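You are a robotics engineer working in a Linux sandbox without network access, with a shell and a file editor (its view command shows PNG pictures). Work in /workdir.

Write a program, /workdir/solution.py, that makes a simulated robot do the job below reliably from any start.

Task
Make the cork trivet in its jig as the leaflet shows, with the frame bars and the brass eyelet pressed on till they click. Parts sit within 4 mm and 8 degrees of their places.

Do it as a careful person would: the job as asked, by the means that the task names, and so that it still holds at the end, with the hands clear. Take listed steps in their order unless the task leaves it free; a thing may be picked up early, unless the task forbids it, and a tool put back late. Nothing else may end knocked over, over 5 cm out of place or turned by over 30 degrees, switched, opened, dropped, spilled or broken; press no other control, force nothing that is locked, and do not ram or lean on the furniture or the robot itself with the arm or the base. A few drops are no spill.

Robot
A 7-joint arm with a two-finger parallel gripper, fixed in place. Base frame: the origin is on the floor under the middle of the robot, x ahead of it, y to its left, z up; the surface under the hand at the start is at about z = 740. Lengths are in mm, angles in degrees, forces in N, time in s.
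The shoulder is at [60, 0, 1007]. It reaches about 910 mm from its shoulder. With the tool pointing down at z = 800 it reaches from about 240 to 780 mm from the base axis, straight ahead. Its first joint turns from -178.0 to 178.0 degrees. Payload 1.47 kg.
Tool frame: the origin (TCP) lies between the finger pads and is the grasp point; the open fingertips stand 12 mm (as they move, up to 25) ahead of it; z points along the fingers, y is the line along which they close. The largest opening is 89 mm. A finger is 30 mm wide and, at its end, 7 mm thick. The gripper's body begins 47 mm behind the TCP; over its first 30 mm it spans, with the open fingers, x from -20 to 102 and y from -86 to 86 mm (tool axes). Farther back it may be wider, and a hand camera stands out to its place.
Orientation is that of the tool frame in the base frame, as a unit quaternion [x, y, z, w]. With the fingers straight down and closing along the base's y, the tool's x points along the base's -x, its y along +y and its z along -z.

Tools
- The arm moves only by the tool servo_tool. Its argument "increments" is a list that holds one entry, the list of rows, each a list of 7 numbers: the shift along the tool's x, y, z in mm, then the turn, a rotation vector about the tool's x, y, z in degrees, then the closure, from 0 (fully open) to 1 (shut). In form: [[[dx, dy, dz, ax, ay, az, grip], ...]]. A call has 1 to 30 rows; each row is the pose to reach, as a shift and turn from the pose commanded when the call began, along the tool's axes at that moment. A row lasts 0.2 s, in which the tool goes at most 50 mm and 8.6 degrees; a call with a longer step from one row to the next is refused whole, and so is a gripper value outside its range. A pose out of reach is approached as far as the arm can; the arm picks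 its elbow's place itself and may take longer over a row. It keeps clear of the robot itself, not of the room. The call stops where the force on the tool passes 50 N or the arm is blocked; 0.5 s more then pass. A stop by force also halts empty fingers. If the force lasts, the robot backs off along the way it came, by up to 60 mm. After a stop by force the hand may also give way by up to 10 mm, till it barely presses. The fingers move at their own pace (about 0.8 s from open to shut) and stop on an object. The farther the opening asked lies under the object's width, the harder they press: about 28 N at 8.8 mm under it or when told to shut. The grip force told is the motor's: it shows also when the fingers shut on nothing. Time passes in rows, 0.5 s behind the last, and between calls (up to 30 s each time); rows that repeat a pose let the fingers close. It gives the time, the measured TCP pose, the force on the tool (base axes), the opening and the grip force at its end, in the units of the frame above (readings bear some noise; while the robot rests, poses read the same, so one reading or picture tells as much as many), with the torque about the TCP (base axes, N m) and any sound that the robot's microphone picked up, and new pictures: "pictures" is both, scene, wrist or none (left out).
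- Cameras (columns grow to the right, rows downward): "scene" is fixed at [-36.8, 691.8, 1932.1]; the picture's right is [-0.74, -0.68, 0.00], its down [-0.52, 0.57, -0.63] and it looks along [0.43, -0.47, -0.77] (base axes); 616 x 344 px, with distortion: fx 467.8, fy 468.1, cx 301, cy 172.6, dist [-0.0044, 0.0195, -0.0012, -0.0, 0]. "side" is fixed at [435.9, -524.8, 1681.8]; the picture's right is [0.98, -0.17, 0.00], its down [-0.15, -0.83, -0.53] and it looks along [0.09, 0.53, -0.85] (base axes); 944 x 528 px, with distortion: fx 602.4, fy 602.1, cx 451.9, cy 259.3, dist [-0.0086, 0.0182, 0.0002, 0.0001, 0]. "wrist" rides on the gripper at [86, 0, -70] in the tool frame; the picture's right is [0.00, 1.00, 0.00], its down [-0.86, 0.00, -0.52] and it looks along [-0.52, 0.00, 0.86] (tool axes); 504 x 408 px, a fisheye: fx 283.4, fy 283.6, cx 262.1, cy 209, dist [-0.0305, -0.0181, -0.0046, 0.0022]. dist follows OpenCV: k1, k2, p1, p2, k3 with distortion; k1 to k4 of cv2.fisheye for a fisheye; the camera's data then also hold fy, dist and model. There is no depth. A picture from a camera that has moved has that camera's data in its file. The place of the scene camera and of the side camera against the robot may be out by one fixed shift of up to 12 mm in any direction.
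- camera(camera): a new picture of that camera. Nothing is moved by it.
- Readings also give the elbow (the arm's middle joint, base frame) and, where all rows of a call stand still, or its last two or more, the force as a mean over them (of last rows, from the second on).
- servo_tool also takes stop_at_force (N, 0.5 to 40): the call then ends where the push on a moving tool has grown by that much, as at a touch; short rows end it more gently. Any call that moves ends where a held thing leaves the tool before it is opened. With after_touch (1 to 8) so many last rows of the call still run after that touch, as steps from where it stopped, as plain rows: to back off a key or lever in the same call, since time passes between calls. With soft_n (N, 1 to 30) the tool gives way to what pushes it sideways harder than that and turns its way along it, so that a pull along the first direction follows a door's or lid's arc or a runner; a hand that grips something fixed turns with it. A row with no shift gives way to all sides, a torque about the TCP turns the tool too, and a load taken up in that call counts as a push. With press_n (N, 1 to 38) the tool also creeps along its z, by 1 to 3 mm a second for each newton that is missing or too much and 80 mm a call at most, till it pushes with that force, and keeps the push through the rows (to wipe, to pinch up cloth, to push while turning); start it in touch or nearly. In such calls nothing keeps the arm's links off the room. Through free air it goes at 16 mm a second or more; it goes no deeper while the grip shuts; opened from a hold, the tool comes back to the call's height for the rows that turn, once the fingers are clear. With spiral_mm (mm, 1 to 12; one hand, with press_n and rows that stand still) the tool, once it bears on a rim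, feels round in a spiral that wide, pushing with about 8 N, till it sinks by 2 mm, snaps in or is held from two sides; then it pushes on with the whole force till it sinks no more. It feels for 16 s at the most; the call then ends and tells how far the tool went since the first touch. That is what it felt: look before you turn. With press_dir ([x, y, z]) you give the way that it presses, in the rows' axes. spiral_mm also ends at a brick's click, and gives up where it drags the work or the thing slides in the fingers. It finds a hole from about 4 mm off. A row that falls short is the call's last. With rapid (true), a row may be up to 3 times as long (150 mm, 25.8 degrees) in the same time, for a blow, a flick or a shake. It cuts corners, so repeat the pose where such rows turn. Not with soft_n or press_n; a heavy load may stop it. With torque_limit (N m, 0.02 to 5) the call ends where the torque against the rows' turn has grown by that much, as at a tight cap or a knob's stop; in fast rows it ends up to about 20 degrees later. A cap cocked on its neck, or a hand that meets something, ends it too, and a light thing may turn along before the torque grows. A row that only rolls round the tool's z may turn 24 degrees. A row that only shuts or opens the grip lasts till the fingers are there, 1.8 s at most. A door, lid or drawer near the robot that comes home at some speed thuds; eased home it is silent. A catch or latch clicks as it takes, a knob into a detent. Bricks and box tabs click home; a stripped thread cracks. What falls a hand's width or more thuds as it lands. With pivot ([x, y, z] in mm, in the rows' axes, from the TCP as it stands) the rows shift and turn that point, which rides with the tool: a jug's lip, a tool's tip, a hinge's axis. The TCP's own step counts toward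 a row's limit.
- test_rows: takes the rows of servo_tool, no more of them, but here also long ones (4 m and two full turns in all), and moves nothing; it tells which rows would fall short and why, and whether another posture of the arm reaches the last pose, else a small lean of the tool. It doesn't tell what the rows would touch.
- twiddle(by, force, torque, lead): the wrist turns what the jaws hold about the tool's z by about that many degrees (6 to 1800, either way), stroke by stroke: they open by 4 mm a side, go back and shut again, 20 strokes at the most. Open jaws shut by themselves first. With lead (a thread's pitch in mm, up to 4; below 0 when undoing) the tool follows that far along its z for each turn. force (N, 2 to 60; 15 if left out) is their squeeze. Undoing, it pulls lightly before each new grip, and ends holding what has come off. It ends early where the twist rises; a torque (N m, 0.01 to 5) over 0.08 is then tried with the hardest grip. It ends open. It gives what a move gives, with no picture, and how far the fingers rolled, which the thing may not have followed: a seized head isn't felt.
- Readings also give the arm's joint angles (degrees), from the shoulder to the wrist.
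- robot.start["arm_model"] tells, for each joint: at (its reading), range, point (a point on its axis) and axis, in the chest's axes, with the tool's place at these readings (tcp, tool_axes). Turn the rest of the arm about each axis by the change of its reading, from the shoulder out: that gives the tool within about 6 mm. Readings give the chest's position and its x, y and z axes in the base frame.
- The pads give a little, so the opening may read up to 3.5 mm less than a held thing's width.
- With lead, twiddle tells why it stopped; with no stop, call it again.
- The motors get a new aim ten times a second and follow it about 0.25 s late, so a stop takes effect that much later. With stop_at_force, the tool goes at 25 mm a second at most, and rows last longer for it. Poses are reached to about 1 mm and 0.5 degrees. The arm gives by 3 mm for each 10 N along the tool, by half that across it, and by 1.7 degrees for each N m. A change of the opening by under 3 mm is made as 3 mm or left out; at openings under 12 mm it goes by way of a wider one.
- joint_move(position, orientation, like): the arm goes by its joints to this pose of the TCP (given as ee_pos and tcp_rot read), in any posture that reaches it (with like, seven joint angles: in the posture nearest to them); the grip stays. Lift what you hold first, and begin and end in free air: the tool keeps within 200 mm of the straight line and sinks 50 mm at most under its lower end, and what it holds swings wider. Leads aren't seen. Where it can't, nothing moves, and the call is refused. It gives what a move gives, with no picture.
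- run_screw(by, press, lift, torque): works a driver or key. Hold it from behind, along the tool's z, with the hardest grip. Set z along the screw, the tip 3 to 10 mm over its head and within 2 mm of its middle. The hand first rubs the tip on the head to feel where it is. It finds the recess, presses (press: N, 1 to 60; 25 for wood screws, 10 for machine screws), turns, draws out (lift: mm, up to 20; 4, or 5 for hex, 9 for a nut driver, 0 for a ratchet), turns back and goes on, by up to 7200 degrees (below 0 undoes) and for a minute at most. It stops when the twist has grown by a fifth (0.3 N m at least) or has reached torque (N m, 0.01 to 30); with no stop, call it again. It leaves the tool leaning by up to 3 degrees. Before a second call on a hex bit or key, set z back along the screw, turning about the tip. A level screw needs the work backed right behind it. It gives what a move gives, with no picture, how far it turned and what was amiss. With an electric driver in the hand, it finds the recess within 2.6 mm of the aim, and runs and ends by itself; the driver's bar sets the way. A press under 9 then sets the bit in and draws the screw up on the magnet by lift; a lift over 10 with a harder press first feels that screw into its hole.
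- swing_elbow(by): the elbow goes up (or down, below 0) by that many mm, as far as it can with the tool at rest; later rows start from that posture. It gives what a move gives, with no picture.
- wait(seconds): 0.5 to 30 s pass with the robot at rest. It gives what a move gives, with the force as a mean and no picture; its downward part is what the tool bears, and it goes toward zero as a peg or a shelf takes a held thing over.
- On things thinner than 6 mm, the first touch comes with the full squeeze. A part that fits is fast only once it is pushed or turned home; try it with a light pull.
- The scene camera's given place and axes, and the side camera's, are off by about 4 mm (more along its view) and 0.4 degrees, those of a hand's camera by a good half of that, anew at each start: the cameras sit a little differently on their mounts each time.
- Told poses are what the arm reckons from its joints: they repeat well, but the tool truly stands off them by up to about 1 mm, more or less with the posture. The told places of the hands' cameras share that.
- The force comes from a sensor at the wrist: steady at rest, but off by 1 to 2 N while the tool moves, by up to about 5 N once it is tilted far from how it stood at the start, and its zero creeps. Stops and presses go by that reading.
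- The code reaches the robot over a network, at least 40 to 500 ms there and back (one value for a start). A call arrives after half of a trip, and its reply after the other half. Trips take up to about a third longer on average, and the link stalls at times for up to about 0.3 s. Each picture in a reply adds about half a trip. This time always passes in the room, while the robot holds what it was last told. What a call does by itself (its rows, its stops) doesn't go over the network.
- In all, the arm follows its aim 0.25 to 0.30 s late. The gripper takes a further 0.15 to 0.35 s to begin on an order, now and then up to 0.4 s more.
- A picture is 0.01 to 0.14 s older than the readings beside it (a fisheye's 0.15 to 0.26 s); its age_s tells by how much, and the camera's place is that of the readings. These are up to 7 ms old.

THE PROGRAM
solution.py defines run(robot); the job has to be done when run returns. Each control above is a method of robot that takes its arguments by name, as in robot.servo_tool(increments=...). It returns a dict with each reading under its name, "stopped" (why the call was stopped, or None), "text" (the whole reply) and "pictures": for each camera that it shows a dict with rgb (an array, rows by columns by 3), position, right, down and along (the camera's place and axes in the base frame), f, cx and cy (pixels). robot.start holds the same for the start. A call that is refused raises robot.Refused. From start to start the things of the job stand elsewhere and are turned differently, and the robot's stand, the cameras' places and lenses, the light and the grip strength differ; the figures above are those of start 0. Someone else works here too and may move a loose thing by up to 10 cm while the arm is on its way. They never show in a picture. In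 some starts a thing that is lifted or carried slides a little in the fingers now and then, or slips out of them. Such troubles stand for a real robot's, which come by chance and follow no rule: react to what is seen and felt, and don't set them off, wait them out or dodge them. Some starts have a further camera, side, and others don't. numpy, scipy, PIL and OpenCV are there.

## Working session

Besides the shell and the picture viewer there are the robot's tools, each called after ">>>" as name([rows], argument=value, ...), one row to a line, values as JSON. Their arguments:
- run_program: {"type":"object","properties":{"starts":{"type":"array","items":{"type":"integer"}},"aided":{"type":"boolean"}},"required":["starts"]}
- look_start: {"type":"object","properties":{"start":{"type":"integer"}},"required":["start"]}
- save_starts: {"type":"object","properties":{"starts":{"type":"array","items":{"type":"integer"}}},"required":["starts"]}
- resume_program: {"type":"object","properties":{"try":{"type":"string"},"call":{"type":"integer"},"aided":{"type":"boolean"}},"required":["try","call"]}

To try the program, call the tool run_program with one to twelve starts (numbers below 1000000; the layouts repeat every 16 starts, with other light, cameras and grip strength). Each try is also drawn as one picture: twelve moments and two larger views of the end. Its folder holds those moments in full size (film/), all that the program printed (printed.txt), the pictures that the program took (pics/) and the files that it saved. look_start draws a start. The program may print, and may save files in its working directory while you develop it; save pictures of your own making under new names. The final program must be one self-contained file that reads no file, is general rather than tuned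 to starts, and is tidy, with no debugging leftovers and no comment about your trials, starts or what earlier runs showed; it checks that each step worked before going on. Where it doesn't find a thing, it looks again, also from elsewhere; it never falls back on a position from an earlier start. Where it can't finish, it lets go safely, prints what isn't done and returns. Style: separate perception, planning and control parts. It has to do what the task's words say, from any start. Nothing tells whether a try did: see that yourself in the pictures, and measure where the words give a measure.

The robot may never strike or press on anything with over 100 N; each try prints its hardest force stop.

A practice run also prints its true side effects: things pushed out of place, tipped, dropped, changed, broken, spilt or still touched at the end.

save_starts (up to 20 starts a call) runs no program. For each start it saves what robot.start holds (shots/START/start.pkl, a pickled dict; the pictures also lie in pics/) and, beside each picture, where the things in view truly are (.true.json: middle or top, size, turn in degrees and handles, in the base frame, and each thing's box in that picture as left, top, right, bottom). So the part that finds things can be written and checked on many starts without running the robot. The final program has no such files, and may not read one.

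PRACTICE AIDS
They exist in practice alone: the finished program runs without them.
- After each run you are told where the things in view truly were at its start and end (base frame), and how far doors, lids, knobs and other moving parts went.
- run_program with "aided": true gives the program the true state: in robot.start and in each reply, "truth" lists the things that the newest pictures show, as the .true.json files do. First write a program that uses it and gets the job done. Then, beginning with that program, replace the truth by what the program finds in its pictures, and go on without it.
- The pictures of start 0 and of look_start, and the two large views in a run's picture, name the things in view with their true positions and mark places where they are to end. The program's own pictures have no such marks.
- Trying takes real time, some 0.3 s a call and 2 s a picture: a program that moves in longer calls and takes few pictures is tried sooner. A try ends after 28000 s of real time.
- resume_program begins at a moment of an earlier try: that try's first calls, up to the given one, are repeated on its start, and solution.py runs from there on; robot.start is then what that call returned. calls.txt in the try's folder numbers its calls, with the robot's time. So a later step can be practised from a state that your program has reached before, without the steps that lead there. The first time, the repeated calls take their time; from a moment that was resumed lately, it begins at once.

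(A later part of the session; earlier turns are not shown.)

```bash
cd /workdir && sed -n 160,210p src/b_see.py; cat src/c_plan.py
```

```text
def find_leaflet(overhead, table_outline, table_z, robot_xy):
    """The leaflet, from the edge on which its white face meets the table."""
    redness, yellowness, lightness = np.moveaxis(overhead.tone, -1, 0)
    paper = overhead.seen & (redness > 0.09) & (redness < 0.3) & (yellowness < 0.1) & (lightness > 0.05)
    paper &= cv2.erode(overhead.inside(table_outline).astype(np.uint8), disc(8)) > 0
    paper = cv2.morphologyEx(paper.astype(np.uint8), cv2.MORPH_CLOSE, disc(3))
    for region in itertools.islice(blobs(cv2.morphologyEx(paper, cv2.MORPH_OPEN, disc(3))), 3):
        points = overhead.points[region]
        away = bearing(points.mean(0)[:2] - robot_xy)
        rims = []
        for yaw in np.arange(away - 50, away + 50, 0.5):
            depth = points @ unit(yaw)
            front = np.percentile(depth, 0.2)
            rims.append((np.sum(depth < front + 8), yaw, front))
        _, yaw, front = max(rims)
        along = points[points @ unit(yaw) < front + 12] @ unit(yaw + 90)
        if abs(np.ptp(along) - LEAFLET_WIDTH) < 25:
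            middle = (front + LEAFLET_DEPTH / 2) * unit(yaw) + (along.min() + along.max()) / 2 * unit(yaw + 90)
            return Leaflet(Frame.level(middle + table_z * UP, yaw))
    return None


def best_footprint(mask, length, width, cell):
    """Where a rectangle fills a mask best and has it empty all round: score, fill, cell, yaw."""
    reach = int((np.hypot(length, width) / 2 + 14) / cell)
    x, y = np.meshgrid(*[np.arange(-reach, reach + 1) * cell] * 2)
    best = (-1.0, 0.0, None, 0.0)
    for yaw in np.arange(0, 180, 4.0 if length > width else 45.0):
        c, s, _ = unit(yaw)
        ends, sides = np.abs(x * c + y * s) - length / 2, np.abs(y * c - x * s) - width / 2
        core = (ends < -2) & (sides < -2)
        caps, flanks = (np.abs(ends - 7) < 5) & (sides < 0), (np.abs(sides - 7) < 5) & (ends < 0)
        fill, spill = (cv2.filter2D(mask, -1, kernel.astype(np.float32), borderType=cv2.BORDER_CONSTANT)
                       for kernel in (core / core.sum(), (caps / caps.sum() + flanks / flanks.sum()) / 2))
        _, score, _, (column, row) = cv2.minMaxLoc(fill - spill)
        if score > best[0]:
            best = (score, fill[row, column], (row, column), yaw)
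    return best


def split_blob(mask, points, tone, table_z):
    """Explains a warm region by parts, the longest first; parts may touch one another."""
    mask, parts = mask.astype(np.float32), []
    for kind in ('long', 'short', 'plain', 'eyelet'):
        length, width, _ = SIZE[kind]
        while mask.sum() * Overhead.CELL ** 2 > 0.62 * length * width:
            score, fill, cell, yaw = best_footprint(mask, length, width, Overhead.CELL)
            if score < 0.62 or fill < 0.88:
                break
            box = Part(kind, Frame.level(points[cell], yaw)).box


# ======================================================================================
# Planning
# ======================================================================================

CARRY_LIFT = 45.0     # a carried part's underside passes this high over the table
HOVER_TIPS = 66.0     # the fingertips' height for a close look and for empty moves
PINCH_HEIGHT = {'long': 8.0, 'short': 8.0, 'red': 15.0, 'plain': 15.0, 'eyelet': 10.0}
ENTRY = {'long': PEG_TOP, 'short': 25.0, 'red': 33.0, 'plain': 33.0, 'eyelet': BOARD_TOP}
LOWEST_TIPS = {'long': RIB_TOP + 1.5, 'short': RIB_TOP + 1.5, 'red': 30.0, 'plain': 30.0, 'eyelet': BOARD_TOP + 2}
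PART_MARGIN, LEAFLET_MARGIN = 2.0, 8.0


@dataclass(frozen=True, eq=False)
class Pose:
    """A pose of the tool. Its camera side faces the heading, which counts on past a half turn;
    pitch swings the fingers from straight down toward the heading, and lean sideways."""
    position: np.ndarray
    heading: float
    pitch: float = 0.0
    lean: float = 0.0

    @staticmethod
    def of(frame, near_heading):
        heading, dip, roll = Rotation.from_matrix(frame.axes).as_euler('ZYX', degrees=True)
        return Pose(frame.origin, near_heading + wrap(heading - near_heading), -dip, wrap(roll - 180))

    @property
    def frame(self):
        angles = [self.heading, -self.pitch, 180 + self.lean]
        return Frame(self.position, Rotation.from_euler('ZYX', angles, degrees=True).as_matrix())

    @property
    def angles(self):
        return np.array([self.heading, self.pitch, self.lean])

    def shifted(self, shift):
        return replace(self, position=self.position + shift)

    def at_height(self, z):
        return self.shifted((z - self.position[2]) * UP)

    def steps_to(self, goal, stride, swing):
        """Evenly spaced poses up to the goal, at most a stride and a swing apart."""
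        shift, change = goal.position - self.position, goal.angles - self.angles
        count = int(max(np.linalg.norm(shift) / stride, np.linalg.norm(change) / swing)) + 1
        return [Pose(self.position + share * shift, *(self.angles + share * change))
                for share in np.arange(1, count + 1) / count]


class Kinematics:
    """The arm's reach, with its elbow up in the plane through the shoulder and the wrist."""
    LEAST_ELBOW_BEND = 33.0
    MOVING = [0, 1, 3, 4, 5, 6]

    def __init__(self, start):
        model = start['arm_model']
        chest = Frame(np.array(start['chest position'], float), np.array(start['chest axes'], float).T)
        axes = np.array(model['axis'], float) @ chest.axes.T
        self.readings = np.array(model['at'], float)
        self.points = chest.outward(model['point'])
        self.axes = axes / np.linalg.norm(axes, axis=1, keepdims=True)
        tool_axes = Rotation.from_matrix(np.array(model['tool_axes'], float).T).as_matrix()
        self.tool = chest.then(Frame(np.array(model['tcp'], float), tool_axes))
        self.foot = self.points[0] * (1, 1, 0)
        self.hand_length = -self.tool.inward(self.points[5])[2]
        self.span = (np.linalg.norm(np.diff(self.points[[1, 3, 5]], axis=0), axis=1).sum()
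                     + np.linalg.norm(self.tool.inward(self.points[5])[:2]))

    def azimuth(self, point):
        return bearing(point - self.foot)

    def radius(self, point):
        return float(np.linalg.norm((point - self.foot)[:2]))

    def polar(self, azimuth, radius, z):
        return self.foot + radius * unit(azimuth) + z * UP

    def twist(self, pose):
        return pose.heading - self.azimuth(pose.position)

    def pose_of(self, frame):
        """The pose of a tool frame with the least twist in the wrist."""
        return Pose.of(frame, self.azimuth(frame.origin))

    def _forward(self, joints):
        link, points, axes = Frame.level(np.zeros(3), 0), [], []
        for point, axis, rotation in zip(self.points, self.axes,
                                         turn(self.axes * (joints - self.readings)[:, None])):
            points.append(link.outward(point))
            axes.append(link.axes @ axis)
            link = link.then(Frame(point - rotation @ point, rotation))
        return link.then(self.tool), np.array(points), np.array(axes)

    def joints(self, pose):
        """The joint angles for a pose, or None if it is out of reach."""
        goal = pose.frame
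        joints = np.array([self.azimuth(pose.position), 30, 0, 100, 0, 50, 0], float)
        tool, _, axes = self._forward(joints)
        joints[6] = np.sign(axes[6, 2]) * wrap(pose.heading - tool.yaw)
        for _ in range(30):
            tool, points, axes = self._forward(joints)
            error = np.r_[goal.origin - tool.origin,
                          300 * Rotation.from_matrix(goal.axes @ tool.axes.T).as_rotvec()]
            if np.linalg.norm(error) < 0.5:
                return joints
            slopes = np.vstack([np.cross(axes, tool.origin - points).T, 300 * axes.T])[:, self.MOVING]
            step = np.degrees(np.linalg.solve(slopes.T @ slopes + 25 * np.eye(6), slopes.T @ error))
            joints[self.MOVING] += step * min(1, 20 / np.abs(step).max())
            joints[3] = max(joints[3], self.LEAST_ELBOW_BEND)
        return None

    def in_range(self, tool):
        """A quick test that rules out most tool frames that are too far away."""
        return np.linalg.norm(tool.outward([0, 0, -self.hand_length]) - self.points[1]) < self.span

    def reaches(self, pose):
        return self.in_range(pose.frame) and self.joints(pose) is not None

    def drawn_in(self, pose):
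        """The pose, moved toward the robot as little as its reach asks."""
        inward = -unit(self.azimuth(pose.position))
        poses = (pose.shifted(step * inward) for step in range(0, 120, 3))
        return next(filter(self.reaches, poses), pose)

    def tilted(self, tool, pivot):
        """The pose of a tool frame, tilted about a point as little as its reach asks; or None."""
        axis = unit(self.azimuth(pivot) - 90)
        poses = (self.pose_of(tool.turned_about(pivot, tilt * axis)) for tilt in range(15))
        return next((pose for pose in poses if self.reaches(pose.shifted(35 * UP))), None)


class Scene:
    """What is known of the table and the things on it."""

    def __init__(self):
        self.table_z = TABLE_GUESS
        self.table_outline = self.board = self.leaflet = None
        self.parts, self.filled, self.failed_grasps = [], [], []

    def seat(self, seat):
        return self.board.then(seat_frame(seat))

    def work_boxes(self):
        """The jig, the board and what has been fitted to it."""
        boxes = [Box.between((-JIG_HALF, -JIG_HALF, 0), (JIG_HALF, JIG_HALF, BOARD_TOP)),
                 Box.between((-BOARD_HALF, -BOARD_HALF, 0), (BOARD_HALF, BOARD_HALF, PEG_TOP)),
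                 Box.between((0, -TAB_HALF, 0), (TAB_END, TAB_HALF, BOARD_TOP))]
        return ([box.within(self.board) for box in boxes]
                + [Part(seat.kind, self.seat(seat)).box for seat in self.filled])

    def room(self, points, skip=None, work=True):
        """How far points stay outside the margins round the leaflet, the parts and the work."""
        boxes = [part.box for part in self.parts if part is not skip] + (self.work_boxes() if work else [])
        low = points[points[:, 2] < self.table_z + 120]
        gaps = [box.distance(low).min(initial=100) - PART_MARGIN for box in boxes]
        if self.leaflet:
            gaps.append(self.leaflet.distance(points).min() - LEAFLET_MARGIN)
        return min(gaps, default=100.0)

    def has_room(self, points, skip=None):
        return self.room(points[::16], skip) > 0 and self.room(points, skip) > 0

    def seat_under(self, part):
        """The empty seat in which a part lies, or None."""
        for seat in SEATS:
            inside = self.seat(seat).inverse().then(part.frame)
            if (seat.kind == part.kind and seat not in self.filled and np.abs(inside.origin).max() < 3.5
                    and (part.kind == 'eyelet' or abs(wrap(inside.yaw, 180)) < 10)):
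                return seat
        return None

    def takes_a_filled_seat(self, part):
        """Whether a part would have to reach into one that has been fitted."""
        core = Box(part.frame, part.box.half - 5).skin(4)
        return any(Part(seat.kind, self.seat(seat)).box.distance(core).min() < -3 for seat in self.filled)

    def failed_before(self, pose):
        return any(np.linalg.norm(pose.position - other.position) < 6 and np.abs(pose.angles - other.angles).max() < 4
                   for other in self.failed_grasps)

    def on_table(self, point, margin):
        return cv2.pointPolygonTest(self.table_outline, (float(point[0]), float(point[1])), True) > margin


@functools.lru_cache
def hand_points(gap):
    """Points that cover the hand, in the tool frame."""
    fingers = finger_boxes(gap)
    return np.vstack([box.skin(4) for box in fingers[:4]] + [box.skin(12) for box in fingers[4:]]
                     + [box.skin(20) for box in HAND_BODY])


Style = collections.namedtuple('Style', 'side skew offset pitch lean')
TURN_OVER_PITCH = 58.0  # an eyelet is taken at this pitch to be swung toward its right side
TURN_OVER = {'long': (0.0, 55.0), 'short': (0.0, 55.0), 'eyelet': (-18.0, 0.0)}  # pitch and lean to lay it


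@dataclass(frozen=True, eq=False)
class Grasp:
    pose: Pose
    opening: float  # the fingers' gap on the way down
    width: float    # the gap that holding the part gives
    held: Part      # the part in the tool frame, once the fingers have squared it
    apt: bool       # whether it allows the next step: seating, or turning over what lies wrong
    pitch: float    # the tool's pitch at which the held part is level
    doubt: float    # by how much the part may hang lower than reckoned

    @property
    def fit_to_seat(self):
        return self.apt and self.held.lie == RIGHT

    @property
    def turns_over(self):
        return self.apt and self.held.lie != RIGHT


def pinch_frame(spot, top, low, width, heading, pitch):
    """The tool frame that centres the pads on a spot of the table, their lowest corner at a height."""
    rise, tilt = (top - low) / 2, np.radians(pitch)
    pad_back = -rise * np.tan(tilt)
    pad_front = min(rise / max(np.tan(tilt), 1e-6), pad_back + 2 * FINGER_HALF_WIDTH / np.cos(tilt))
    corner = spot + low * UP - (pad_back + pad_front) / 2 * unit(heading)
    axes = Pose(corner, heading, pitch).frame.axes
    return Frame(corner - axes @ (-FINGER_HALF_WIDTH, 0, tip_reach(width)), axes)


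def grasp_styles(part):
    """Ways to take a lying part: the hand's turn against it, by quarters and askew, the offset
    along it, and the hand's pitch and lean."""
    if part.kind in BARS:
        reach = part.size[0] / 2 - FINGER_HALF_WIDTH
        ways = itertools.product((0, 180), (0, 15, -15, 30, -30, 45, -45),
                                 (0, 8, -8, reach / 2, -reach / 2, reach - 8, 8 - reach))
    elif part.kind in CORKS:
        ways = [*itertools.product((90, 270), (0, 8, -8, 15, -15), [0]),
                *itertools.product((0, 180), (0, 12, -12, 24, -24, 36, -36), [0])]
    elif part.lie == ON_SIDE:
        ways = itertools.product((0, 180), (0, 15, -15, 30, -30, 45, -45), [0])
    else:
        ways = itertools.product(range(0, 360, 15), [0], [0])
    return [Style(*way, pitch, lean) for way in ways for pitch in (*range(0, 51, 5), TURN_OVER_PITCH)
            for lean in (0, 7, -7, 14, -14, 21, -21)]


def is_apt(part, style):
    if style.lean or style.skew or abs(style.offset) > 8:
        return False
    if part.kind == 'eyelet' and part.lie != RIGHT:
        return style.pitch == TURN_OVER_PITCH and (part.lie == ON_HEAD or style.side == 0)
    return style.pitch == 0 and (part.kind not in CORKS or style.side % 180 == 90)


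def work_out_grasp(scene, kinematics, part, style, heading):
    """The grasp of a style, or None if it is out of reach or leaves no room for the hand."""
    length, thickness, top = part.size
    by_ends = part.kind in CORKS and style.side % 180 == 90
    width, breadth = (length, thickness) if by_ends else (thickness, 2 * FINGER_HALF_WIDTH)
    skew, slant = np.radians(abs(style.skew)), np.sin(np.radians(abs(style.lean)))
    span = width / np.cos(skew) + breadth * np.tan(skew)
    apt, low = is_apt(part, style), max(3.5, 8 - style.pitch / 5, 2.5 + (span / 2 + 14) * slant)
    if part.lie == ON_HEAD:
        top, low = HEAD_HEIGHT, 2.5 + (span / 2 + 14) * slant
    elif apt and part.lie == RIGHT:
        low = PINCH_HEIGHT[part.kind]
    if low + slant * width / 2 > top - 5:
        return None
    spot = part.frame.outward([style.offset, 0, 0]) * (1, 1, 0) + scene.table_z * UP
    upright = pinch_frame(spot, top, low, width, heading, style.pitch)
    tool = upright.turned_about(spot + top / 2 * UP, style.lean * unit(heading))
    pose = Pose.of(tool, heading)
    if not kinematics.in_range(tool) or scene.failed_before(pose):
        return None
    swept = [replace(part, frame=part.frame.turned_about(spot, share * style.skew * UP)) for share in (0.5, 1)]
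    for spare in (14 if style.lean else 18, 11, 7):
        opening = round(span + spare)
        if opening <= FULL_OPENING and scene.has_room(tool.outward(hand_points(opening)), part):
            if style.skew and min(scene.room(step.box.skin(6), part) for step in swept) < -PART_MARGIN:
                return None
            held = replace(part, frame=upright.inverse().then(swept[-1].frame))
            grasp = Grasp(pose, opening, width, held, apt, style.pitch, slant * width / 2)
            return grasp if kinematics.reaches(pose) else None
    return None


def plan_grasp(scene, kinematics, part, only_apt=False):
    """The simplest grasp that the arm reaches with room for the hand, or None."""
    azimuth, yaw = kinematics.azimuth(part.frame.origin), part.frame.yaw
    options = []
    for style in grasp_styles(part):
        twist, apt = wrap(yaw + style.side + style.skew - azimuth), is_apt(part, style)
        if (apt or not only_apt) and abs(twist) < (170 if style.pitch < 15 else 80 if style.pitch < 50 else 20):
            cost = (200 * (not apt) + style.pitch * (1 + abs(twist) / 40) + 2 * abs(style.lean)
                    + 0.8 * abs(style.skew) + 0.4 * abs(style.offset) + 0.03 * abs(twist))
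            options.append((cost, style, azimuth + twist))
    grasps = (work_out_grasp(scene, kinematics, part, style, heading) for _, style, heading in sorted(options))
    return next(filter(None, grasps), None)


def plan_rescue(scene, kinematics, part):
    """A deep, wide grasp for a part that lies on the work, tilted as it may be; or None."""
    length, thickness, height = part.size
    sunk = part.frame.origin[2] + height / 2 < scene.table_z + 38
    if part.kind in BARS:
        ways = [(side, offset, thickness) for side in (0, 180) for offset in (0, 15, -15, 30, -30)]
    elif part.kind in CORKS:
        ways = [(side, 0, length if side % 180 else thickness) for side in range(0, 360, 90)]
    else:
        ways = [(side, 0, thickness) for side in range(0, 360, 30)]
    options = []
    for (side, offset, width), spare in itertools.product(ways, (28, 14)):
        tips = part.frame.outward([offset, 0, -height / 2 - 3])
        tips[2] = max(tips[2], scene.table_z + 3.5)
        upright = Pose(tips + tip_reach(width) * UP, part.frame.yaw + side).frame
        pose = kinematics.tilted(upright, tips)
        hand = upright.outward(hand_points(round(width + spare)))
        blocked = next((rise for rise in range(0, 30, 2) if scene.room(hand + rise * UP) > -PART_MARGIN), None)
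        if pose and blocked is not None:
            cost = (blocked - 0.2 * spare + 0.1 * abs(offset) + 0.01 * abs(kinematics.twist(pose))
                    + 12 * (part.kind in CORKS and (width == length) != sunk) + 15 * scene.failed_before(pose))
            held = replace(part, frame=upright.inverse().then(part.frame))
            options.append((cost, Grasp(pose, round(width + spare), width, held, False, 0, 10 + length / 8)))
    return min(options, key=lambda option: option[0])[1] if options else None


def plan_set_down(scene, kinematics, grasp, near):
    """The pose that lays a held part on a free spot near a point, where it gives an apt grasp or
    is turned over; or None."""
    held, hand = grasp.held, hand_points(round(grasp.width + 16))
    pitch, lean = TURN_OVER[held.kind] if grasp.turns_over else (grasp.pitch, 0)
    twists = (0, 165, -165) if held.kind == 'eyelet' and held.lie == ON_SIDE and not grasp.apt else (0,)
    spots = [kinematics.polar(kinematics.azimuth(scene.board.origin) + offset, radius, scene.table_z)
             for offset in range(-60, 61, 3) for radius in range(440, 681, 20)]
    spots.sort(key=lambda spot: np.linalg.norm(spot - near))
    for spare, spot, twist in itertools.product((45 if grasp.turns_over else 25, 8), spots, twists):
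        pose = Pose(spot, kinematics.azimuth(spot) + twist, pitch, lean)
        laid = replace(held, frame=pose.frame.then(held.frame))
        shift = spot + laid.size[2] / 2 * UP - laid.frame.origin
        pose, laid.frame = pose.shifted(shift), Frame(laid.frame.origin + shift, laid.frame.axes)
        if (scene.on_table(spot, 90) and scene.room(laid.box.skin(10)) > spare
                and scene.room(pose.frame.outward(hand)) > spare / 2 and kinematics.reaches(pose)
                and (grasp.turns_over or plan_grasp(scene, kinematics, laid, only_apt=True))):
            return pose
    return None


def plan_second_look(scene, kinematics, pose):
    """A pose beside and above a given one, on the side that has more room."""
    poses = [kinematics.drawn_in(pose.shifted(side * unit(pose.heading + 90) + 30 * UP)) for side in (60, -60)]
    return max(poses, key=lambda option: scene.room(option.frame.outward(hand_points(60))))


def plan_inspection(scene, kinematics):
    """The pose that has the camera over the board and the fingers out of its way."""
    azimuth = kinematics.azimuth(scene.board.origin)
    return Pose(scene.board.origin - 65 * unit(azimuth) + 150 * UP, azimuth, 15.0)


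def seating_pose(scene, kinematics, seat, side, held):
    """The pose that puts a held part on its seat, turned by side; None if it is out of reach."""
    goal = scene.seat(seat).nudged([0, 0, 0, 0, 0, side])
    return kinematics.tilted(goal.then(held.frame.inverse()), goal.outward([0, 0, 3 - held.size[2] / 2]))


def plan_seating(scene, kinematics, seat, grasp):
    """The way round in which a held part goes to its seat with room for the hand; or None."""
    options = []
    for side in range(0, 360, 30 if seat.kind == 'eyelet' else 180):
        pose = seating_pose(scene, kinematics, seat, side, grasp.held)
        if pose:
            room = scene.room(pose.frame.outward(hand_points(round(grasp.width + 8))), work=False)
            options.append((abs(kinematics.twist(pose)) + 50 * max(2 - room, 0), side))
    return min(options)[1] if options else None


def plan_route(scene, kinematics, start, goal, points):
    """Waypoints from one raised pose to another that keep the hand's points off the leaflet."""

    def drawn_in(pose, radius, angles):
        if kinematics.radius(pose.position) > radius:
            pose = replace(pose, position=kinematics.polar(kinematics.azimuth(pose.position), radius,
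                                                           pose.position[2]))
        return Pose(pose.position, *angles)

    def room_at(pose):
        return scene.leaflet.distance(pose.frame.outward(points)).min()

    def room(route):
        return min(room_at(step) for a, b in zip([start] + route, route) for step in a.steps_to(b, 20, 8))

    if scene.leaflet is None:
        return [goal]
    needed = min(room_at(start), room_at(goal), 2 * LEAFLET_MARGIN)
    routes = [[goal]] + [[drawn_in(start, radius, start.angles), drawn_in(goal, radius, goal.angles), goal]
                         for radius in (680, 620, 560, 500, 440)]
    for route in routes:
        if room(route) > needed - 2:
            return route
    return max(routes, key=room)
```

```bash
cd /workdir && cat src/d_control.py dev/debug.py dev/expD.py dev/ed.py dev/lg.sh
```

```text
# ======================================================================================
# Control
# ======================================================================================

class Arm:
    """Moves the arm and its gripper, and keeps track of the pose that was last commanded."""
    STRIDE, SWING = 30.0, 7.0   # the most that the tool shifts and turns in a row
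    ROWS_A_CALL = 24
    STIFFNESS, SIDE_STIFFNESS = 2.2, 6.5   # N/mm, along the tool and across it
    HARDEST_PRESS = 42.0

    def __init__(self, robot, kinematics):
        self.robot, self.kinematics = robot, kinematics
        self.reply = robot.start
        self.aim = kinematics.pose_of(self.tool)
        self.closure = 0.0
        self.clicks = 0

    @property
    def tool(self):
        return Frame(np.array(self.reply['ee_pos'], float), Rotation.from_quat(self.reply['tcp_rot']).as_matrix())

    @property
    def pose(self):
        return Pose.of(self.tool, self.aim.heading)

    @property
    def gap(self):
        return float(self.reply['finger_gap'])

    @property
    def force(self):
        return np.array(self.reply['force'], float)

    @property
    def tips_z(self):
        return self.tool.outward(hand_points(round(self.gap)))[:, 2].min()

    def holds(self, width):
        return self.closure == 1.0 and width - 4 < self.gap < width + 3

    def _note(self, reply):
        self.reply = reply
        self.clicks += any(sound in str(reply.get('heard')) for sound in ('snap', 'click'))

    def _servo(self, poses, loaded=False, **options):
        """Runs one call through the poses; tells whether it went to its end."""
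        steps = [self.aim.frame.inverse().then(pose.frame) for pose in poses]
        rows = [[*step.origin.tolist(), *Rotation.from_matrix(step.axes).as_rotvec(degrees=True).tolist(),
                 self.closure] for step in steps]
        self._note(self.robot.servo_tool(increments=[rows], **options))
        self.aim = poses[-1]
        astray = (np.linalg.norm(self.pose.position - self.aim.position) > 6
                  or np.abs(self.pose.angles - self.aim.angles).max() > 2.5)
        if self.reply['stopped'] or (astray and not loaded):
            self.aim = self.pose
            return False
        return True

    def move(self, waypoints, picture=False):
        """Goes through free air, resting at each waypoint; tells whether it arrived."""
        poses = []
        for start, goal in zip([self.aim] + waypoints, waypoints):
            if np.linalg.norm(goal.position - start.position) + np.abs(goal.angles - start.angles).max() > 2:
                poses += start.steps_to(goal, self.STRIDE, self.SWING) + [goal]
        poses += [waypoints[-1]] * (2 if picture else 1)
        calls = -(-len(poses) // self.ROWS_A_CALL)
        for index in range(calls):
            options = {'pictures': 'wrist'} if picture and index == calls - 1 else {}
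            if not self._servo(poses[index * len(poses) // calls:(index + 1) * len(poses) // calls], **options):
                return False
        # A stop leaves the commanded pose a little uncertain; resting poses scatter round it.
        aim, pose = self.aim, self.pose
        self.aim = Pose(0.8 * aim.position + 0.2 * pose.position, *(0.8 * aim.angles + 0.2 * pose.angles))
        return True

    def take_posture(self, pose):
        """Goes to a pose by the joints, into the posture that the planner reckons with."""
        self._note(self.robot.joint_move(position=pose.position.tolist(),
                                         orientation=Rotation.from_matrix(pose.frame.axes).as_quat().tolist(),
                                         like=self.kinematics.joints(pose).tolist()))
        self.aim = pose

    def feel_down(self, z, force):
        """Lowers the tool to a height or to a light touch; tells whether it got to the height."""
        goal = self.aim.at_height(z)
        stride = max(2.0, abs(self.aim.position[2] - z) / 12)
        arrived = self._servo(self.aim.steps_to(goal, stride, self.SWING), loaded=True, stop_at_force=force)
        if not arrived:
            self.aim = goal.at_height(self.pose.position[2])
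        return arrived

    def rub_to(self, spot):
        """Slides sideways to a spot while bearing lightly on what the tool has touched."""
        self._servo([replace(self.aim, position=np.r_[spot[:2], self.aim.position[2] - 2.5])] * 2, loaded=True)

    def press(self):
        """Pushes straight down from a touch, harder and harder till a click; tells if one came."""
        clicks, free_force, depth, push = self.clicks, self.force, 5.0, np.zeros(3)
        for _ in range(14):
            goal = self.aim.shifted(push * (1, 1, 0) / self.SIDE_STIFFNESS - depth * UP)
            went = self._servo([goal] * 2, loaded=True)
            push = self.force - free_force
            if not went or self.clicks > clicks or push[2] > self.HARDEST_PRESS - 1.5:
                break
            depth = min(2.5, (self.HARDEST_PRESS - push[2]) / self.STIFFNESS)
        return self.clicks > clicks

    def prepare_gap(self, gap):
        """Sets the gap that the fingers take during the next move."""
        self.closure = float(np.clip(1 - (gap + 0.5) / FULL_OPENING, 0, 1))

    def open_to(self, gap):
        self.prepare_gap(gap)
        self._servo([self.aim] * 2, loaded=True)

    def shut(self):
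        self.closure = 1.0
        self._servo([self.aim] * 2, loaded=True)


# ---- development logging ----
import pickle as _pk, sys as _sys, traceback as _tb
_LOG=[]; _TXT=[]; _FITS=[]
def _say(*a): _TXT.append(' '.join(str(x) for x in a))
class _Proxy:
    def __init__(s,r): s._r=r; s.start=r.start; s.Refused=r.Refused; s.n=0
    def __getattr__(s,name):
        fn=getattr(s._r,name)
        def call(**kw):
            f=_sys._getframe(1); names=[]
            while f:
                if f.f_code.co_name not in ('_servo','move','go','run','_run0','<module>','call') and 'self' in f.f_locals and type(f.f_locals['self']).__name__ in('Arm','Job'): names.append(f.f_code.co_name)
                f=f.f_back
            r=fn(**kw); s.n+=1; tag='<'.join(names[:3])
            P=Pose.of(Frame(np.array(r['ee_pos']),Rotation.from_quat(r['tcp_rot']).as_matrix()),0)
            _say(f"{s.n:3d} t{r['time_s']:6.1f} {tag:34s}",r['ee_pos'],P.angles.round(1).tolist(),'F',r['force'],'g',r['finger_gap'],'J',[round(r['joint angles'][i]) for i in (2,4,5,6)],'PIC' if r.get('pictures') else '',r.get('heard') or '',(r['stopped'] or '')[:110])
            if kw.get('spiral_mm'): _say('     ',r['text'][-400:].replace('\n',' | '))
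            _LOG.append((s.n,tag,r)); return r
        return call
_align0=align
def align(views,outline_from,frame,spread,reaches,mount_spread=(FIXED,)*6):
    fit=_align0(views,outline_from,frame,spread,reaches,mount_spread)
    d=frame.inverse().then(fit.frame); f=_sys._getframe(1); who=f.f_code.co_name+'<'+f.f_back.f_code.co_name
    _say('      FIT',who,getattr(f.f_locals.get('part'),'kind',''),'d',d.origin.round(2).tolist(),Rotation.from_matrix(d.axes).as_rotvec(degrees=True).round(2).tolist(),'sup',round(fit.support,2),'at',fit.frame.origin.round(1).tolist(),round(fit.frame.yaw,1),fit.mount.round(2).tolist() if fit.mount.any() else '')
    e=outline_from(frame.inward(views[-1].camera.origin)).arrays()[0]
    _FITS.append(dict(n=_LOG[-1][0] if _LOG else 0,who=who,kind=getattr(f.f_locals.get('part'),'kind',''),px=views[-1].remounted(fit.mount).project(fit.frame.outward(e)),agree=fit.agreeing,start=(frame.origin,frame.axes),end=(fit.frame.origin,fit.frame.axes),cam=(views[-1].camera.origin,views[-1].camera.axes),support=fit.support))
    return fit
_find0=find_parts
def find_parts(*a,**k):
    P=_find0(*a,**k); _say('      PARTS',[(p.kind,*p.frame.origin[:2].round().astype(int).tolist(),round(p.frame.yaw)) for p in P]); return P
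_share0=Changes.share_of; _stray0=Changes.stray
def _share(s,p):
    v=_share0(s,p); _TXT[-1]+=f' {p.kind[0]}{v:.2f}' if v>.1 else ''; return v
def _stray(s,k):
    p=_stray0(s,k); sc=best_footprint(s.strength*s.warm*(s.red==(k=='red'))*over_work(s.board,s.points,SIZE[k][0]),*SIZE[k][:2],2.)
    _say('      STRAY',k,'h',round(s.points[0,0,2]-s.board.origin[2],1),'score',round(sc[0],2),round(float(sc[1]),2),p and (p.frame.origin.round().tolist(),round(p.frame.yaw),'on board',s.board.inward(p.frame.origin).round().tolist()))
    _FITS.append(dict(n=_LOG[-1][0],who='stray',kind=k,strength=s.strength,cell=sc[2],yaw=sc[3])); return p
Changes.share_of=_share; Changes.stray=_stray
_lies0=eyelet_as_it_lies
def eyelet_as_it_lies(v,p,z):
    q=_lies0(v,p,z); t=[(t['centre'],t['yaw'],t.get('tilt')) for t in _LOG[-1][2].get('truth',[]) if 'eyelet' in t['name']]
    _say('      LIES',q and (q.lie,q.frame.origin.round(1).tolist(),round(q.frame.yaw)),t); return q
_sb0=Setback.__init__
def _sb(self,*a): _sb0(self,*a); _say('   !!! SETBACK',*a); print('setback',_LOG[-1][0],str(a[0])[:75])
Setback.__init__=_sb
_run0=run
def run(robot):
    try: _run0(_Proxy(robot))
    except Exception: print(_tb.format_exc()[-900:]); _say(_tb.format_exc())
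    finally:
        open('log.txt','w').write('\n'.join(_TXT)+'\n'); _pk.dump((_LOG,_FITS,robot.start),open('log.pkl','wb'))

# ---- experiment: let parts fall over the work
_line0=Job.line_up; _DONE=set()
def _line(self,seat):
    rng=np.random.default_rng(int(abs(self.arm.robot.start['ee_pos'][0]*100))+SEATS.index(seat)+_SEED)
    if seat not in _DONE and SEATS.index(seat) in _TIP:
        _DONE.add(seat); self.load=replace(self.load,held=replace(self.load.held,lie=ON_SIDE)); self.set_down(); raise Setback('tipped '+seat.kind)
    if seat not in _DONE and rng.random()<_P[seat.kind]:
        _DONE.add(seat)
        spot=self.scene.board.outward([rng.uniform(-90,110),rng.uniform(-70,70),0]); az=self.kinematics.azimuth(spot)
        if self.kinematics.radius(spot)>690: spot=self.kinematics.polar(az,690,spot[2])
        self.travel(self.raised(Pose(spot,az+rng.uniform(-80,80))))
        self.arm.open_to(self.arm.gap+10); self.arm.shut()
        _say('      DROP',seat.kind,spot.round().tolist()); raise Setback('dropped '+seat.kind)
    return _line0(self,seat)
Job.line_up=_line
_SEED=0; _TIP=(2,); _P={'long':.4,'short':.5,'red':.25,'plain':.4,'eyelet':1}
def sub(p,a,b):
    s=open(p).read(); assert a in s,(p,a); open(p,'w').write(s.replace(a,b))
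def cut(p,a,b,new):
    s=open(p).read(); i=s.index(a); j=s.index(b,i+1) if b else len(s); open(p,'w').write(s[:i]+new+s[j:])
K,S,P,C,J=(f'/workdir/src/{n}.py' for n in ('a_kit','b_see','c_plan','d_control','e_job'))
#!/bin/sh
# usage: lg.sh run [grep pattern]
grep -E "${2:-.}" /workdir/runs/$1*/log.txt | sed 's/[ ]\+/ /g; s/, /,/g; s/stopped in row \([0-9]*\): the force on the tool changed.*/TOUCH\1/' | cut -c1-${3:-200}
```

```bash
cd /workdir && cat src/e_job.py
```

```text
# ======================================================================================
# The job
# ======================================================================================

class Setback(Exception):
    """A step went wrong in a way that a fresh look and a new attempt may put right."""


class Stuck(Exception):
    """The job cannot be carried on."""


# Stations of the survey: azimuth from the board, radius and pitch, ring by ring.
SURVEY_HEIGHT = 310.0
SURVEY_RINGS = (((-36, 560, 31), (0, 560, 31), (36, 560, 31), (20, 430, 20), (-20, 430, 20)),
                ((-18, 640, 31), (18, 640, 31), (55, 500, 25), (0, 400, 10), (-55, 500, 25)),
                ((-70, 620, 31), (-30, 720, 31), (30, 720, 31), (70, 620, 31)))
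MOST_SETBACKS, MOST_STEPS = 12, 70
TOUCH = 4.0
# Where a part is rubbed to, ahead and aside, when it rests on the rim of its seat.
SEARCH = ((1.3, 0), (-1.3, 0), (0, 1.6), (0, -1.6), (2.4, 0), (-2.4, 0), (-1.5, 2), (2, 2), (2, -2), (-2, -2), (0, 0))


class Job:
    def __init__(self, robot):
        self.kinematics = Kinematics(robot.start)
        self.arm = Arm(robot, self.kinematics)
        self.scene = Scene()
        self.mishaps = (Setback, robot.Refused)
        self.unclicked = []
        self.mount, self.table_tint = np.zeros(6), None
        self.load = None  # the grasp by which a part is held
        self.last_look = None  # the view of the work after the latest step that went well

    # ---- moving and looking ----------------------------------------------------------

    def height(self, above_table):
        return self.scene.table_z + above_table

    def hand_and_load(self):
        points = hand_points(round(max(self.arm.gap, FULL_OPENING * (1 - self.arm.closure))))
        return np.vstack([points, self.load.held.box.skin(8)]) if self.load else points

    def raised(self, pose):
        """The pose at the height at which the hand and its load pass over everything."""
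        lowest = pose.frame.outward(self.hand_and_load())[:, 2].min()
        rise = self.height(CARRY_LIFT + self.load.doubt if self.load else HOVER_TIPS) - lowest
        return self.kinematics.drawn_in(pose.shifted(rise * UP))

    def at_least_raised(self, pose):
        return max(pose, self.raised(pose), key=lambda option: option.position[2])

    def go(self, waypoints, picture=False):
        if not self.arm.move(waypoints, picture):
            raise Setback(f"a move was cut short ({self.arm.reply['stopped']})")
        if self.load and not self.arm.holds(self.load.width):
            raise Setback(f'the {NAME[self.load.held.kind]} has slipped')

    def travel(self, goal, picture=False):
        """Rises, goes by a way that keeps off the leaflet, and comes down to a pose."""
        start, end = self.at_least_raised(self.arm.aim), self.at_least_raised(goal)
        route = plan_route(self.scene, self.kinematics, start, end, self.hand_and_load())
        self.go([start] + route + [goal], picture)

    def look_from(self, pose):
        self.travel(self.kinematics.drawn_in(pose), picture=True)
        view = View(self.arm.reply['pictures']['wrist'], self.arm.tool, self.arm.gap, self.mount, self.table_tint)
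        if self.table_tint is None:
            self.table_tint = view.table_tint
        return view

    def look_down(self, azimuth, radius, pitch):
        self.arm.prepare_gap(FULL_OPENING)
        return self.look_from(Pose(self.kinematics.polar(azimuth, radius, self.height(SURVEY_HEIGHT)), azimuth, pitch))

    def touch_height(self, spot, yaw, highest, lowest):
        """Feels with shut fingers, their width along yaw, for the height of what is at a spot
        between two heights; None if nothing is."""
        arm = self.arm
        tips = np.r_[spot[:2], self.height((highest + lowest) / 2)]
        heading = arm.aim.heading + wrap(yaw - arm.aim.heading, 180)
        pose = self.kinematics.tilted(Pose(tips + tip_reach(0) * UP, heading).frame, tips)
        if pose is None:
            raise Setback('a spot on the work is out of reach')
        top = pose.shifted((highest - lowest) / 2 * UP)
        if np.linalg.norm((top.position - arm.aim.position)[:2]) < 12 and abs(top.heading - arm.aim.heading) < 12:
            self.go([arm.aim.at_height(top.position[2]), top])
        else:
            self.travel(top)
        gap = arm.gap
        arm.shut()
        if arm.gap > 3:
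            arm.open_to(gap)
            raise Setback('something stands between the fingers')
        if arm.feel_down(top.position[2] - (highest - lowest), TOUCH):
            return None
        return arm.tips_z - self.scene.table_z

    # ---- getting to know the table ---------------------------------------------------

    def overhead(self, views, height):
        middle = self.kinematics.polar(np.mean([self.kinematics.azimuth(view.tool.origin) for view in views]), 560, 0)
        return Overhead(views, middle, 620, self.height(height))

    def stand_back(self, azimuth):
        """Takes the hand up and away from the work, and the arm into its plain posture."""
        ready = Pose(self.kinematics.polar(azimuth, 400, self.height(SURVEY_HEIGHT + 50)), azimuth)
        self.travel(replace(self.arm.aim, position=ready.position))
        self.arm.take_posture(ready)

    def find_the_work(self):
        """Turns from side to side until the board is in view."""
        scene = self.scene
        azimuth = self.kinematics.azimuth(self.arm.aim.position)
        self.stand_back(azimuth)
        for radius, offset in itertools.product((560, 440), (0, -35, 35, -70, 70, -105, 105)):
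            overhead = self.overhead([self.look_down(azimuth / 2 + offset, radius, 31)], BOARD_TOP)
            scene.table_outline = find_table(overhead)
            if scene.table_outline is not None:
                scene.board = find_board(overhead, scene.table_outline, scene.table_z)
                if scene.board:
                    return
        raise Stuck('the board is nowhere to be seen')

    def calibrate(self):
        """Feels the board's height, and fits the board and the camera's mount to close views."""
        scene = self.scene
        outward = scene.board.yaw + min((90, -90), key=lambda side: abs(wrap(
            scene.board.yaw + side - self.kinematics.azimuth(scene.board.origin))))
        outward = self.kinematics.pose_of(Pose(scene.board.origin, outward).frame).heading
        views = []
        for ahead, aside, height, twist in ((-70, 0, 150, 0), (-10, 64, 90, 0), (-64, 0, 80, 90),
                                            (0, 0, 110, -90), (-10, -64, 70, 0)):
            spot = scene.board.origin + ahead * unit(outward) + aside * unit(outward + 90)
            views.append(self.look_from(Pose(spot + height * UP, outward + twist)))
        fit = measure_board(views, scene.board, [], ON_TABLE, (4, 4, 4, 1, 1, 1), (14, 8, 4, 2, 1.5))
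        tab = fit.frame.outward([TAB_HOLE - 16, 0, 0])
        top = self.touch_height(tab, outward, BOARD_TOP + 25, BOARD_TOP - 15)
        if top is None:
            raise Setback('the tab is not where it was seen')
        scene.table_z += top - BOARD_TOP
        board = Frame.level([*fit.frame.origin[:2], scene.table_z], fit.frame.yaw)
        again = measure_board([view.remounted(fit.mount) for view in views], board, [], ON_TABLE,
                              (4, 4, 4, 1, 1, 1), (6, 3, 2, 1.5))
        if again.support < 0.7:
            raise Setback('the board is not made out')
        scene.board = again.frame
        self.mount = self.mount + fit.mount + again.mount
        return fit.mount + again.mount

    def survey_ring(self, ring):
        azimuth = self.kinematics.azimuth(self.scene.board.origin)
        return [self.look_down(azimuth + offset, radius, pitch) for offset, radius, pitch in ring]

    def read_table(self, views):
        scene = self.scene
        overhead = self.overhead(views, 0)
        scene.table_outline = find_table(overhead)
        scene.leaflet = find_leaflet(overhead, scene.table_outline, scene.table_z,
                                     self.kinematics.foot[:2]) or scene.leaflet

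    def lacking(self):
        """The kinds of which fewer parts have been found than there are empty seats."""
        found = collections.Counter(part.kind for part in self.scene.parts)
        return list(collections.Counter(seat.kind for seat in self.missing()) - found)

    def survey(self, rings, views=()):
        """Looks over the table, from more and more places, until all loose parts are found."""
        scene, views = self.scene, list(views)
        for ring in rings:
            if not views or ring is not rings[0]:
                views += self.survey_ring(ring)
            self.read_table(views)
            blinds = scene.work_boxes()[1:] + [scene.leaflet] * (scene.leaflet is not None)
            overhead = self.overhead([view.without(blinds) for view in views], 11)
            scene.parts = find_parts(overhead, scene.table_outline, scene.board, ring is rings[0])
            if not self.lacking():
                return

    def prepare(self):
        self.find_the_work()
        views = self.survey_ring(SURVEY_RINGS[0])
        self.read_table(views)
        self.scene.board = find_board(self.overhead(views, BOARD_TOP), self.scene.table_outline,
                                      self.scene.table_z) or self.scene.board
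        change = self.calibrate()
        self.survey(SURVEY_RINGS, [view.remounted(change) for view in views])
        self.last_look = self.inspect()

    def inspect(self):
        self.arm.prepare_gap(FULL_OPENING)
        return self.look_from(plan_inspection(self.scene, self.kinematics))

    # ---- taking a part ---------------------------------------------------------------

    def choose(self, kind):
        """The part of a kind that is simplest to take, and its grasp."""
        options = [(part, plan_grasp(self.scene, self.kinematics, part))
                   for part in self.scene.parts if part.kind == kind]
        options = [(part, grasp) for part, grasp in options if grasp]
        if not options:
            raise Setback(f'no {NAME[kind]} lies where it can be taken')
        return min(options, key=lambda option: (not option[1].fit_to_seat, np.linalg.norm(
            option[0].frame.origin - self.scene.board.origin)))

    def look_closely(self, part, grasp):
        """Measures a part from over its grasp, if need be also from beside, and plans the grasp anew."""
        scene, name = self.scene, NAME[part.kind]
        self.arm.prepare_gap(max(grasp.opening, 60))
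        views = [self.look_from(self.raised(grasp.pose))]
        seen = part_as_it_lies(views, part, scene.table_z)
        if seen is None:
            views.append(self.look_from(plan_second_look(scene, self.kinematics, self.arm.aim)))
            seen = part_as_it_lies(views, part, scene.table_z)
        if seen is None or views[-1].sees_red(seen) != (part.kind == 'red'):
            raise Setback(f'the {name} is not where it was seen')
        part.frame, part.lie = seen.frame, seen.lie
        grasp = plan_grasp(scene, self.kinematics, part)
        if grasp is None:
            raise Setback(f'the {name} cannot be taken')
        return grasp

    def grip(self, grasp, tolerance):
        """Shuts the fingers on a part and takes it as the load, if it is as wide as expected."""
        arm = self.arm
        arm.shut()
        if abs(arm.gap - grasp.width) > tolerance:
            arm.open_to(grasp.opening)
            raise Setback(f'the {NAME[grasp.held.kind]} is not between the fingers')
        held = grasp.held.frame
        short = arm.tool.inward(grasp.pose.position) * (1, 0, 1)
        self.load = replace(grasp, width=arm.gap, held=replace(grasp.held, frame=Frame(held.origin + short, held.axes)))

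    def pick(self, part, grasp):
        self.arm.prepare_gap(grasp.opening)
        self.travel(grasp.pose.shifted(32 * UP))
        if not self.arm.feel_down(grasp.pose.position[2], TOUCH + 2):
            raise Setback('the fingers met something on the way down')
        self.grip(grasp, 3)
        self.scene.parts.remove(part)

    def set_down(self):
        """Lays the held part on a free spot within easy reach, or turns it over there."""
        arm, scene, grasp = self.arm, self.scene, self.load
        for _ in range(4):
            pose = plan_set_down(scene, self.kinematics, grasp, arm.aim.position)
            if pose is None:
                break
            self.travel(self.raised(pose))
            arm.feel_down(pose.position[2] - 1 - grasp.doubt, TOUCH)
            part = replace(grasp.held, frame=arm.tool.then(grasp.held.frame)).lying(scene.table_z, grasp.held.lie)
            scene.parts.append(part)
            if arm.pose.position[2] > pose.position[2] + grasp.doubt + 14:
                continue
            if pose.lean:
                self.go([arm.aim.shifted(6 * UP)])
            arm.open_to(min(grasp.width + (8 if pose.lean else 14), FULL_OPENING))
            self.load = None
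            self.go([arm.aim.shifted(-30 * pose.frame.axes[:, 2])] if pose.lean else [arm.aim])
            self.travel(self.raised(Pose(pose.position, pose.heading)))
            return part
        raise Stuck('there is no free spot on the table')

    def take(self, kind):
        """Gets a part into the hand so that it can go to its seat."""
        part, grasp = self.choose(kind)
        for _ in range(8):
            try:
                grasp = self.look_closely(part, grasp)
                self.pick(part, grasp)
            except Setback:
                self.scene.failed_grasps.append(grasp.pose)
                raise
            if grasp.fit_to_seat:
                return
            part = self.set_down()
            if grasp.turns_over:
                self.survey(SURVEY_RINGS)
                part, grasp = self.choose(kind)
            else:
                grasp = plan_grasp(self.scene, self.kinematics, part) or grasp
        raise Setback(f'the {NAME[kind]} gives no good grip')

    # ---- fitting a part --------------------------------------------------------------

    def line_up(self, seat):
        """Measures the held part and the board in one picture; gives the pose that seats it."""
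        scene = self.scene
        side = plan_seating(scene, self.kinematics, seat, self.load)
        if side is None:
            raise Stuck(f'the seat of the {NAME[seat.kind]} is out of reach')
        pose = seating_pose(scene, self.kinematics, seat, side, self.load.held)
        view = self.look_from(self.raised(pose))
        fit = measure_held(view, Part(seat.kind, view.tool.then(self.load.held.frame)))
        self.load = replace(self.load, held=Part(seat.kind, view.tool.inverse().then(fit.frame)))
        board = measure_board([view.without([Part(seat.kind, fit.frame).box])], scene.board, scene.filled,
                              (1.5, 1.5, FIXED, FIXED, FIXED, 1))
        if board.support > 0.6:
            scene.board = board.frame
        seated = seating_pose(scene, self.kinematics, seat, side, self.load.held) or pose
        return Pose.of(seated.frame, pose.heading)

    def insert(self, seat, seated):
        """Lowers the held part into its seat as far as the fingers can go, and lets go."""
        arm, kind = self.arm, seat.kind
        underside = seat.top - SIZE[kind][2]
        self.go([seated.shifted((ENTRY[kind] + 4 - underside) * UP)])
        tips = seated.frame.outward(hand_points(round(arm.gap)))[:, 2].min()
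        goal = seated.position[2] + max(3, self.height(LOWEST_TIPS[kind]) - tips)
        along, across = seated.frame.axes.T[:2]
        for ahead, aside in SEARCH:
            arrived = arm.feel_down(goal, 2 * TOUCH) or arm.pose.position[2] < goal + 3
            if not arm.holds(self.load.width):
                raise Setback(f'the {NAME[kind]} has slipped')
            if arrived:
                break
            arm.rub_to(seated.position + ahead * along + aside * across)
        else:
            raise Setback(f'the {NAME[kind]} does not go into its seat')
        arm.open_to(arm.gap + (6 if kind in CORKS else 9))
        self.load = None

    def feels_seated(self, seat, along=0.0):
        """Touches the top of a seat's part; tells whether it is as high as it should be."""
        frame = self.scene.seat(seat)
        yaw = self.arm.aim.heading if seat.kind not in BARS else frame.yaw
        top = self.touch_height(frame.outward([along, 0, 0]), yaw, seat.top + 20, seat.top - 4)
        return top is not None and top < seat.top + (2 if seat.kind in CORKS else 4)

    def make_fast(self, seat, clicks):
        """Checks by touch that the part lies in its seat, and presses it home if it is to click."""
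        for along in (0, -HOLE_OFFSET[seat.kind], HOLE_OFFSET[seat.kind]) if seat.kind in BARS else (0, 0):
            if not self.feels_seated(seat, along):
                raise Setback(f'the {NAME[seat.kind]} does not lie in its seat')
            if seat.kind in CORKS or self.arm.clicks > clicks or self.arm.press():
                break
        else:
            self.unclicked.append(seat)
        self.scene.filled.append(seat)

    def review(self):
        """Looks at the work; an earlier seat that looks different is felt, and may count as empty again."""
        scene, view = self.scene, self.inspect()
        changes = Changes(self.last_look, view, scene.board, 26)
        self.last_look = view
        for seat in scene.filled[:-1]:
            if changes.share_of(Part(seat.kind, scene.seat(seat))) > 0.4 and not self.feels_seated(seat):
                scene.filled.remove(seat)

    def fill(self, seat):
        self.take(seat.kind)
        clicks = self.arm.clicks
        self.insert(seat, self.line_up(seat))
        self.make_fast(seat, clicks)
        self.review()

    # ---- putting things right --------------------------------------------------------

    def free_the_hand(self):
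        """Rises, and lays down whatever the fingers still hold."""
        arm = self.arm
        arm.move([self.at_least_raised(arm.aim)])
        if self.load and arm.gap > 5:
            self.load = replace(self.load, width=arm.gap, apt=False, doubt=max(self.load.doubt, 10))
            self.set_down()
        self.load = None

    def locate_stray(self, kind):
        """A part that lies astray on the work, found by sight and borne out by touch; or None."""
        scene = self.scene
        stray = Changes(self.last_look, self.inspect(), scene.board, 32).stray(kind)
        if stray is None:
            return None
        top = self.touch_height(stray.frame.origin, stray.frame.yaw + 90, 75, 10)
        if top is None:
            return None
        stray = Changes(self.last_look, self.inspect(), scene.board, top - 4).stray(kind)
        return None if stray is None or scene.takes_a_filled_seat(stray) else stray

    def rescue(self, kind):
        """Takes a part that lies astray on the work back to the table, unless it fell into a seat."""
        arm = self.arm
        stray = self.locate_stray(kind)
        if stray is None:
            return
        seat = self.scene.seat_under(stray)
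        if seat:
            self.make_fast(seat, arm.clicks)
            self.review()
            return
        grasp = plan_rescue(self.scene, self.kinematics, stray)
        if grasp is None:
            return
        self.scene.failed_grasps.append(grasp.pose)
        arm.prepare_gap(grasp.opening)
        self.travel(grasp.pose.shifted(42 * UP))
        if not arm.feel_down(grasp.pose.position[2], TOUCH):
            self.go([arm.aim.shifted(1.5 * UP)])
        self.grip(grasp, 10)
        self.set_down()

    def recover(self):
        """Empties the hand and finds all loose parts anew, on the table or on the work."""
        self.free_the_hand()
        if self.last_look is None:
            return
        self.stand_back(self.kinematics.azimuth(self.scene.board.origin))
        self.survey(SURVEY_RINGS[:1])
        if self.lacking():
            self.rescue(self.lacking()[0])
            self.survey(SURVEY_RINGS)

    # ---- the whole job ---------------------------------------------------------------

    def missing(self):
        return [seat for seat in SEATS if seat not in self.scene.filled]

    def next_step(self):
        if self.last_look is None:
            self.prepare()
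        elif self.missing():
            self.fill(self.missing()[0])

    def assemble(self):
        setbacks = 0
        for _ in range(MOST_STEPS):
            if not self.missing():
                return
            try:
                if setbacks:
                    self.recover()
                self.next_step()
                setbacks = 0
            except self.mishaps as mishap:
                setbacks += 1
                if setbacks > MOST_SETBACKS:
                    raise Stuck(str(mishap)) from mishap
        raise Stuck('the parts do not stay in their seats')

    def withdraw(self):
        """Leaves the hand empty, open and clear of the work."""
        try:
            self.free_the_hand()
            self.arm.prepare_gap(FULL_OPENING)
            self.stand_back(self.kinematics.azimuth(self.arm.aim.position))
        except (Stuck, *self.mishaps) as mishap:
            print(f'The hand could not be withdrawn: {mishap}.')


def run(robot):
    job = Job(robot)
    try:
        job.assemble()
    except Stuck as reason:
        print(f'Stopped: {reason}.')
    job.withdraw()
    if job.missing():
        print('Not fitted: ' + ', '.join(NAME[seat.kind] for seat in job.missing()) + '.')
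    if job.unclicked:
        print('Pressed, but with no click: ' + ', '.join(NAME[seat.kind] for seat in job.unclicked) + '.')
    if not job.missing() and not job.unclicked:
        print('The trivet is made.')
```

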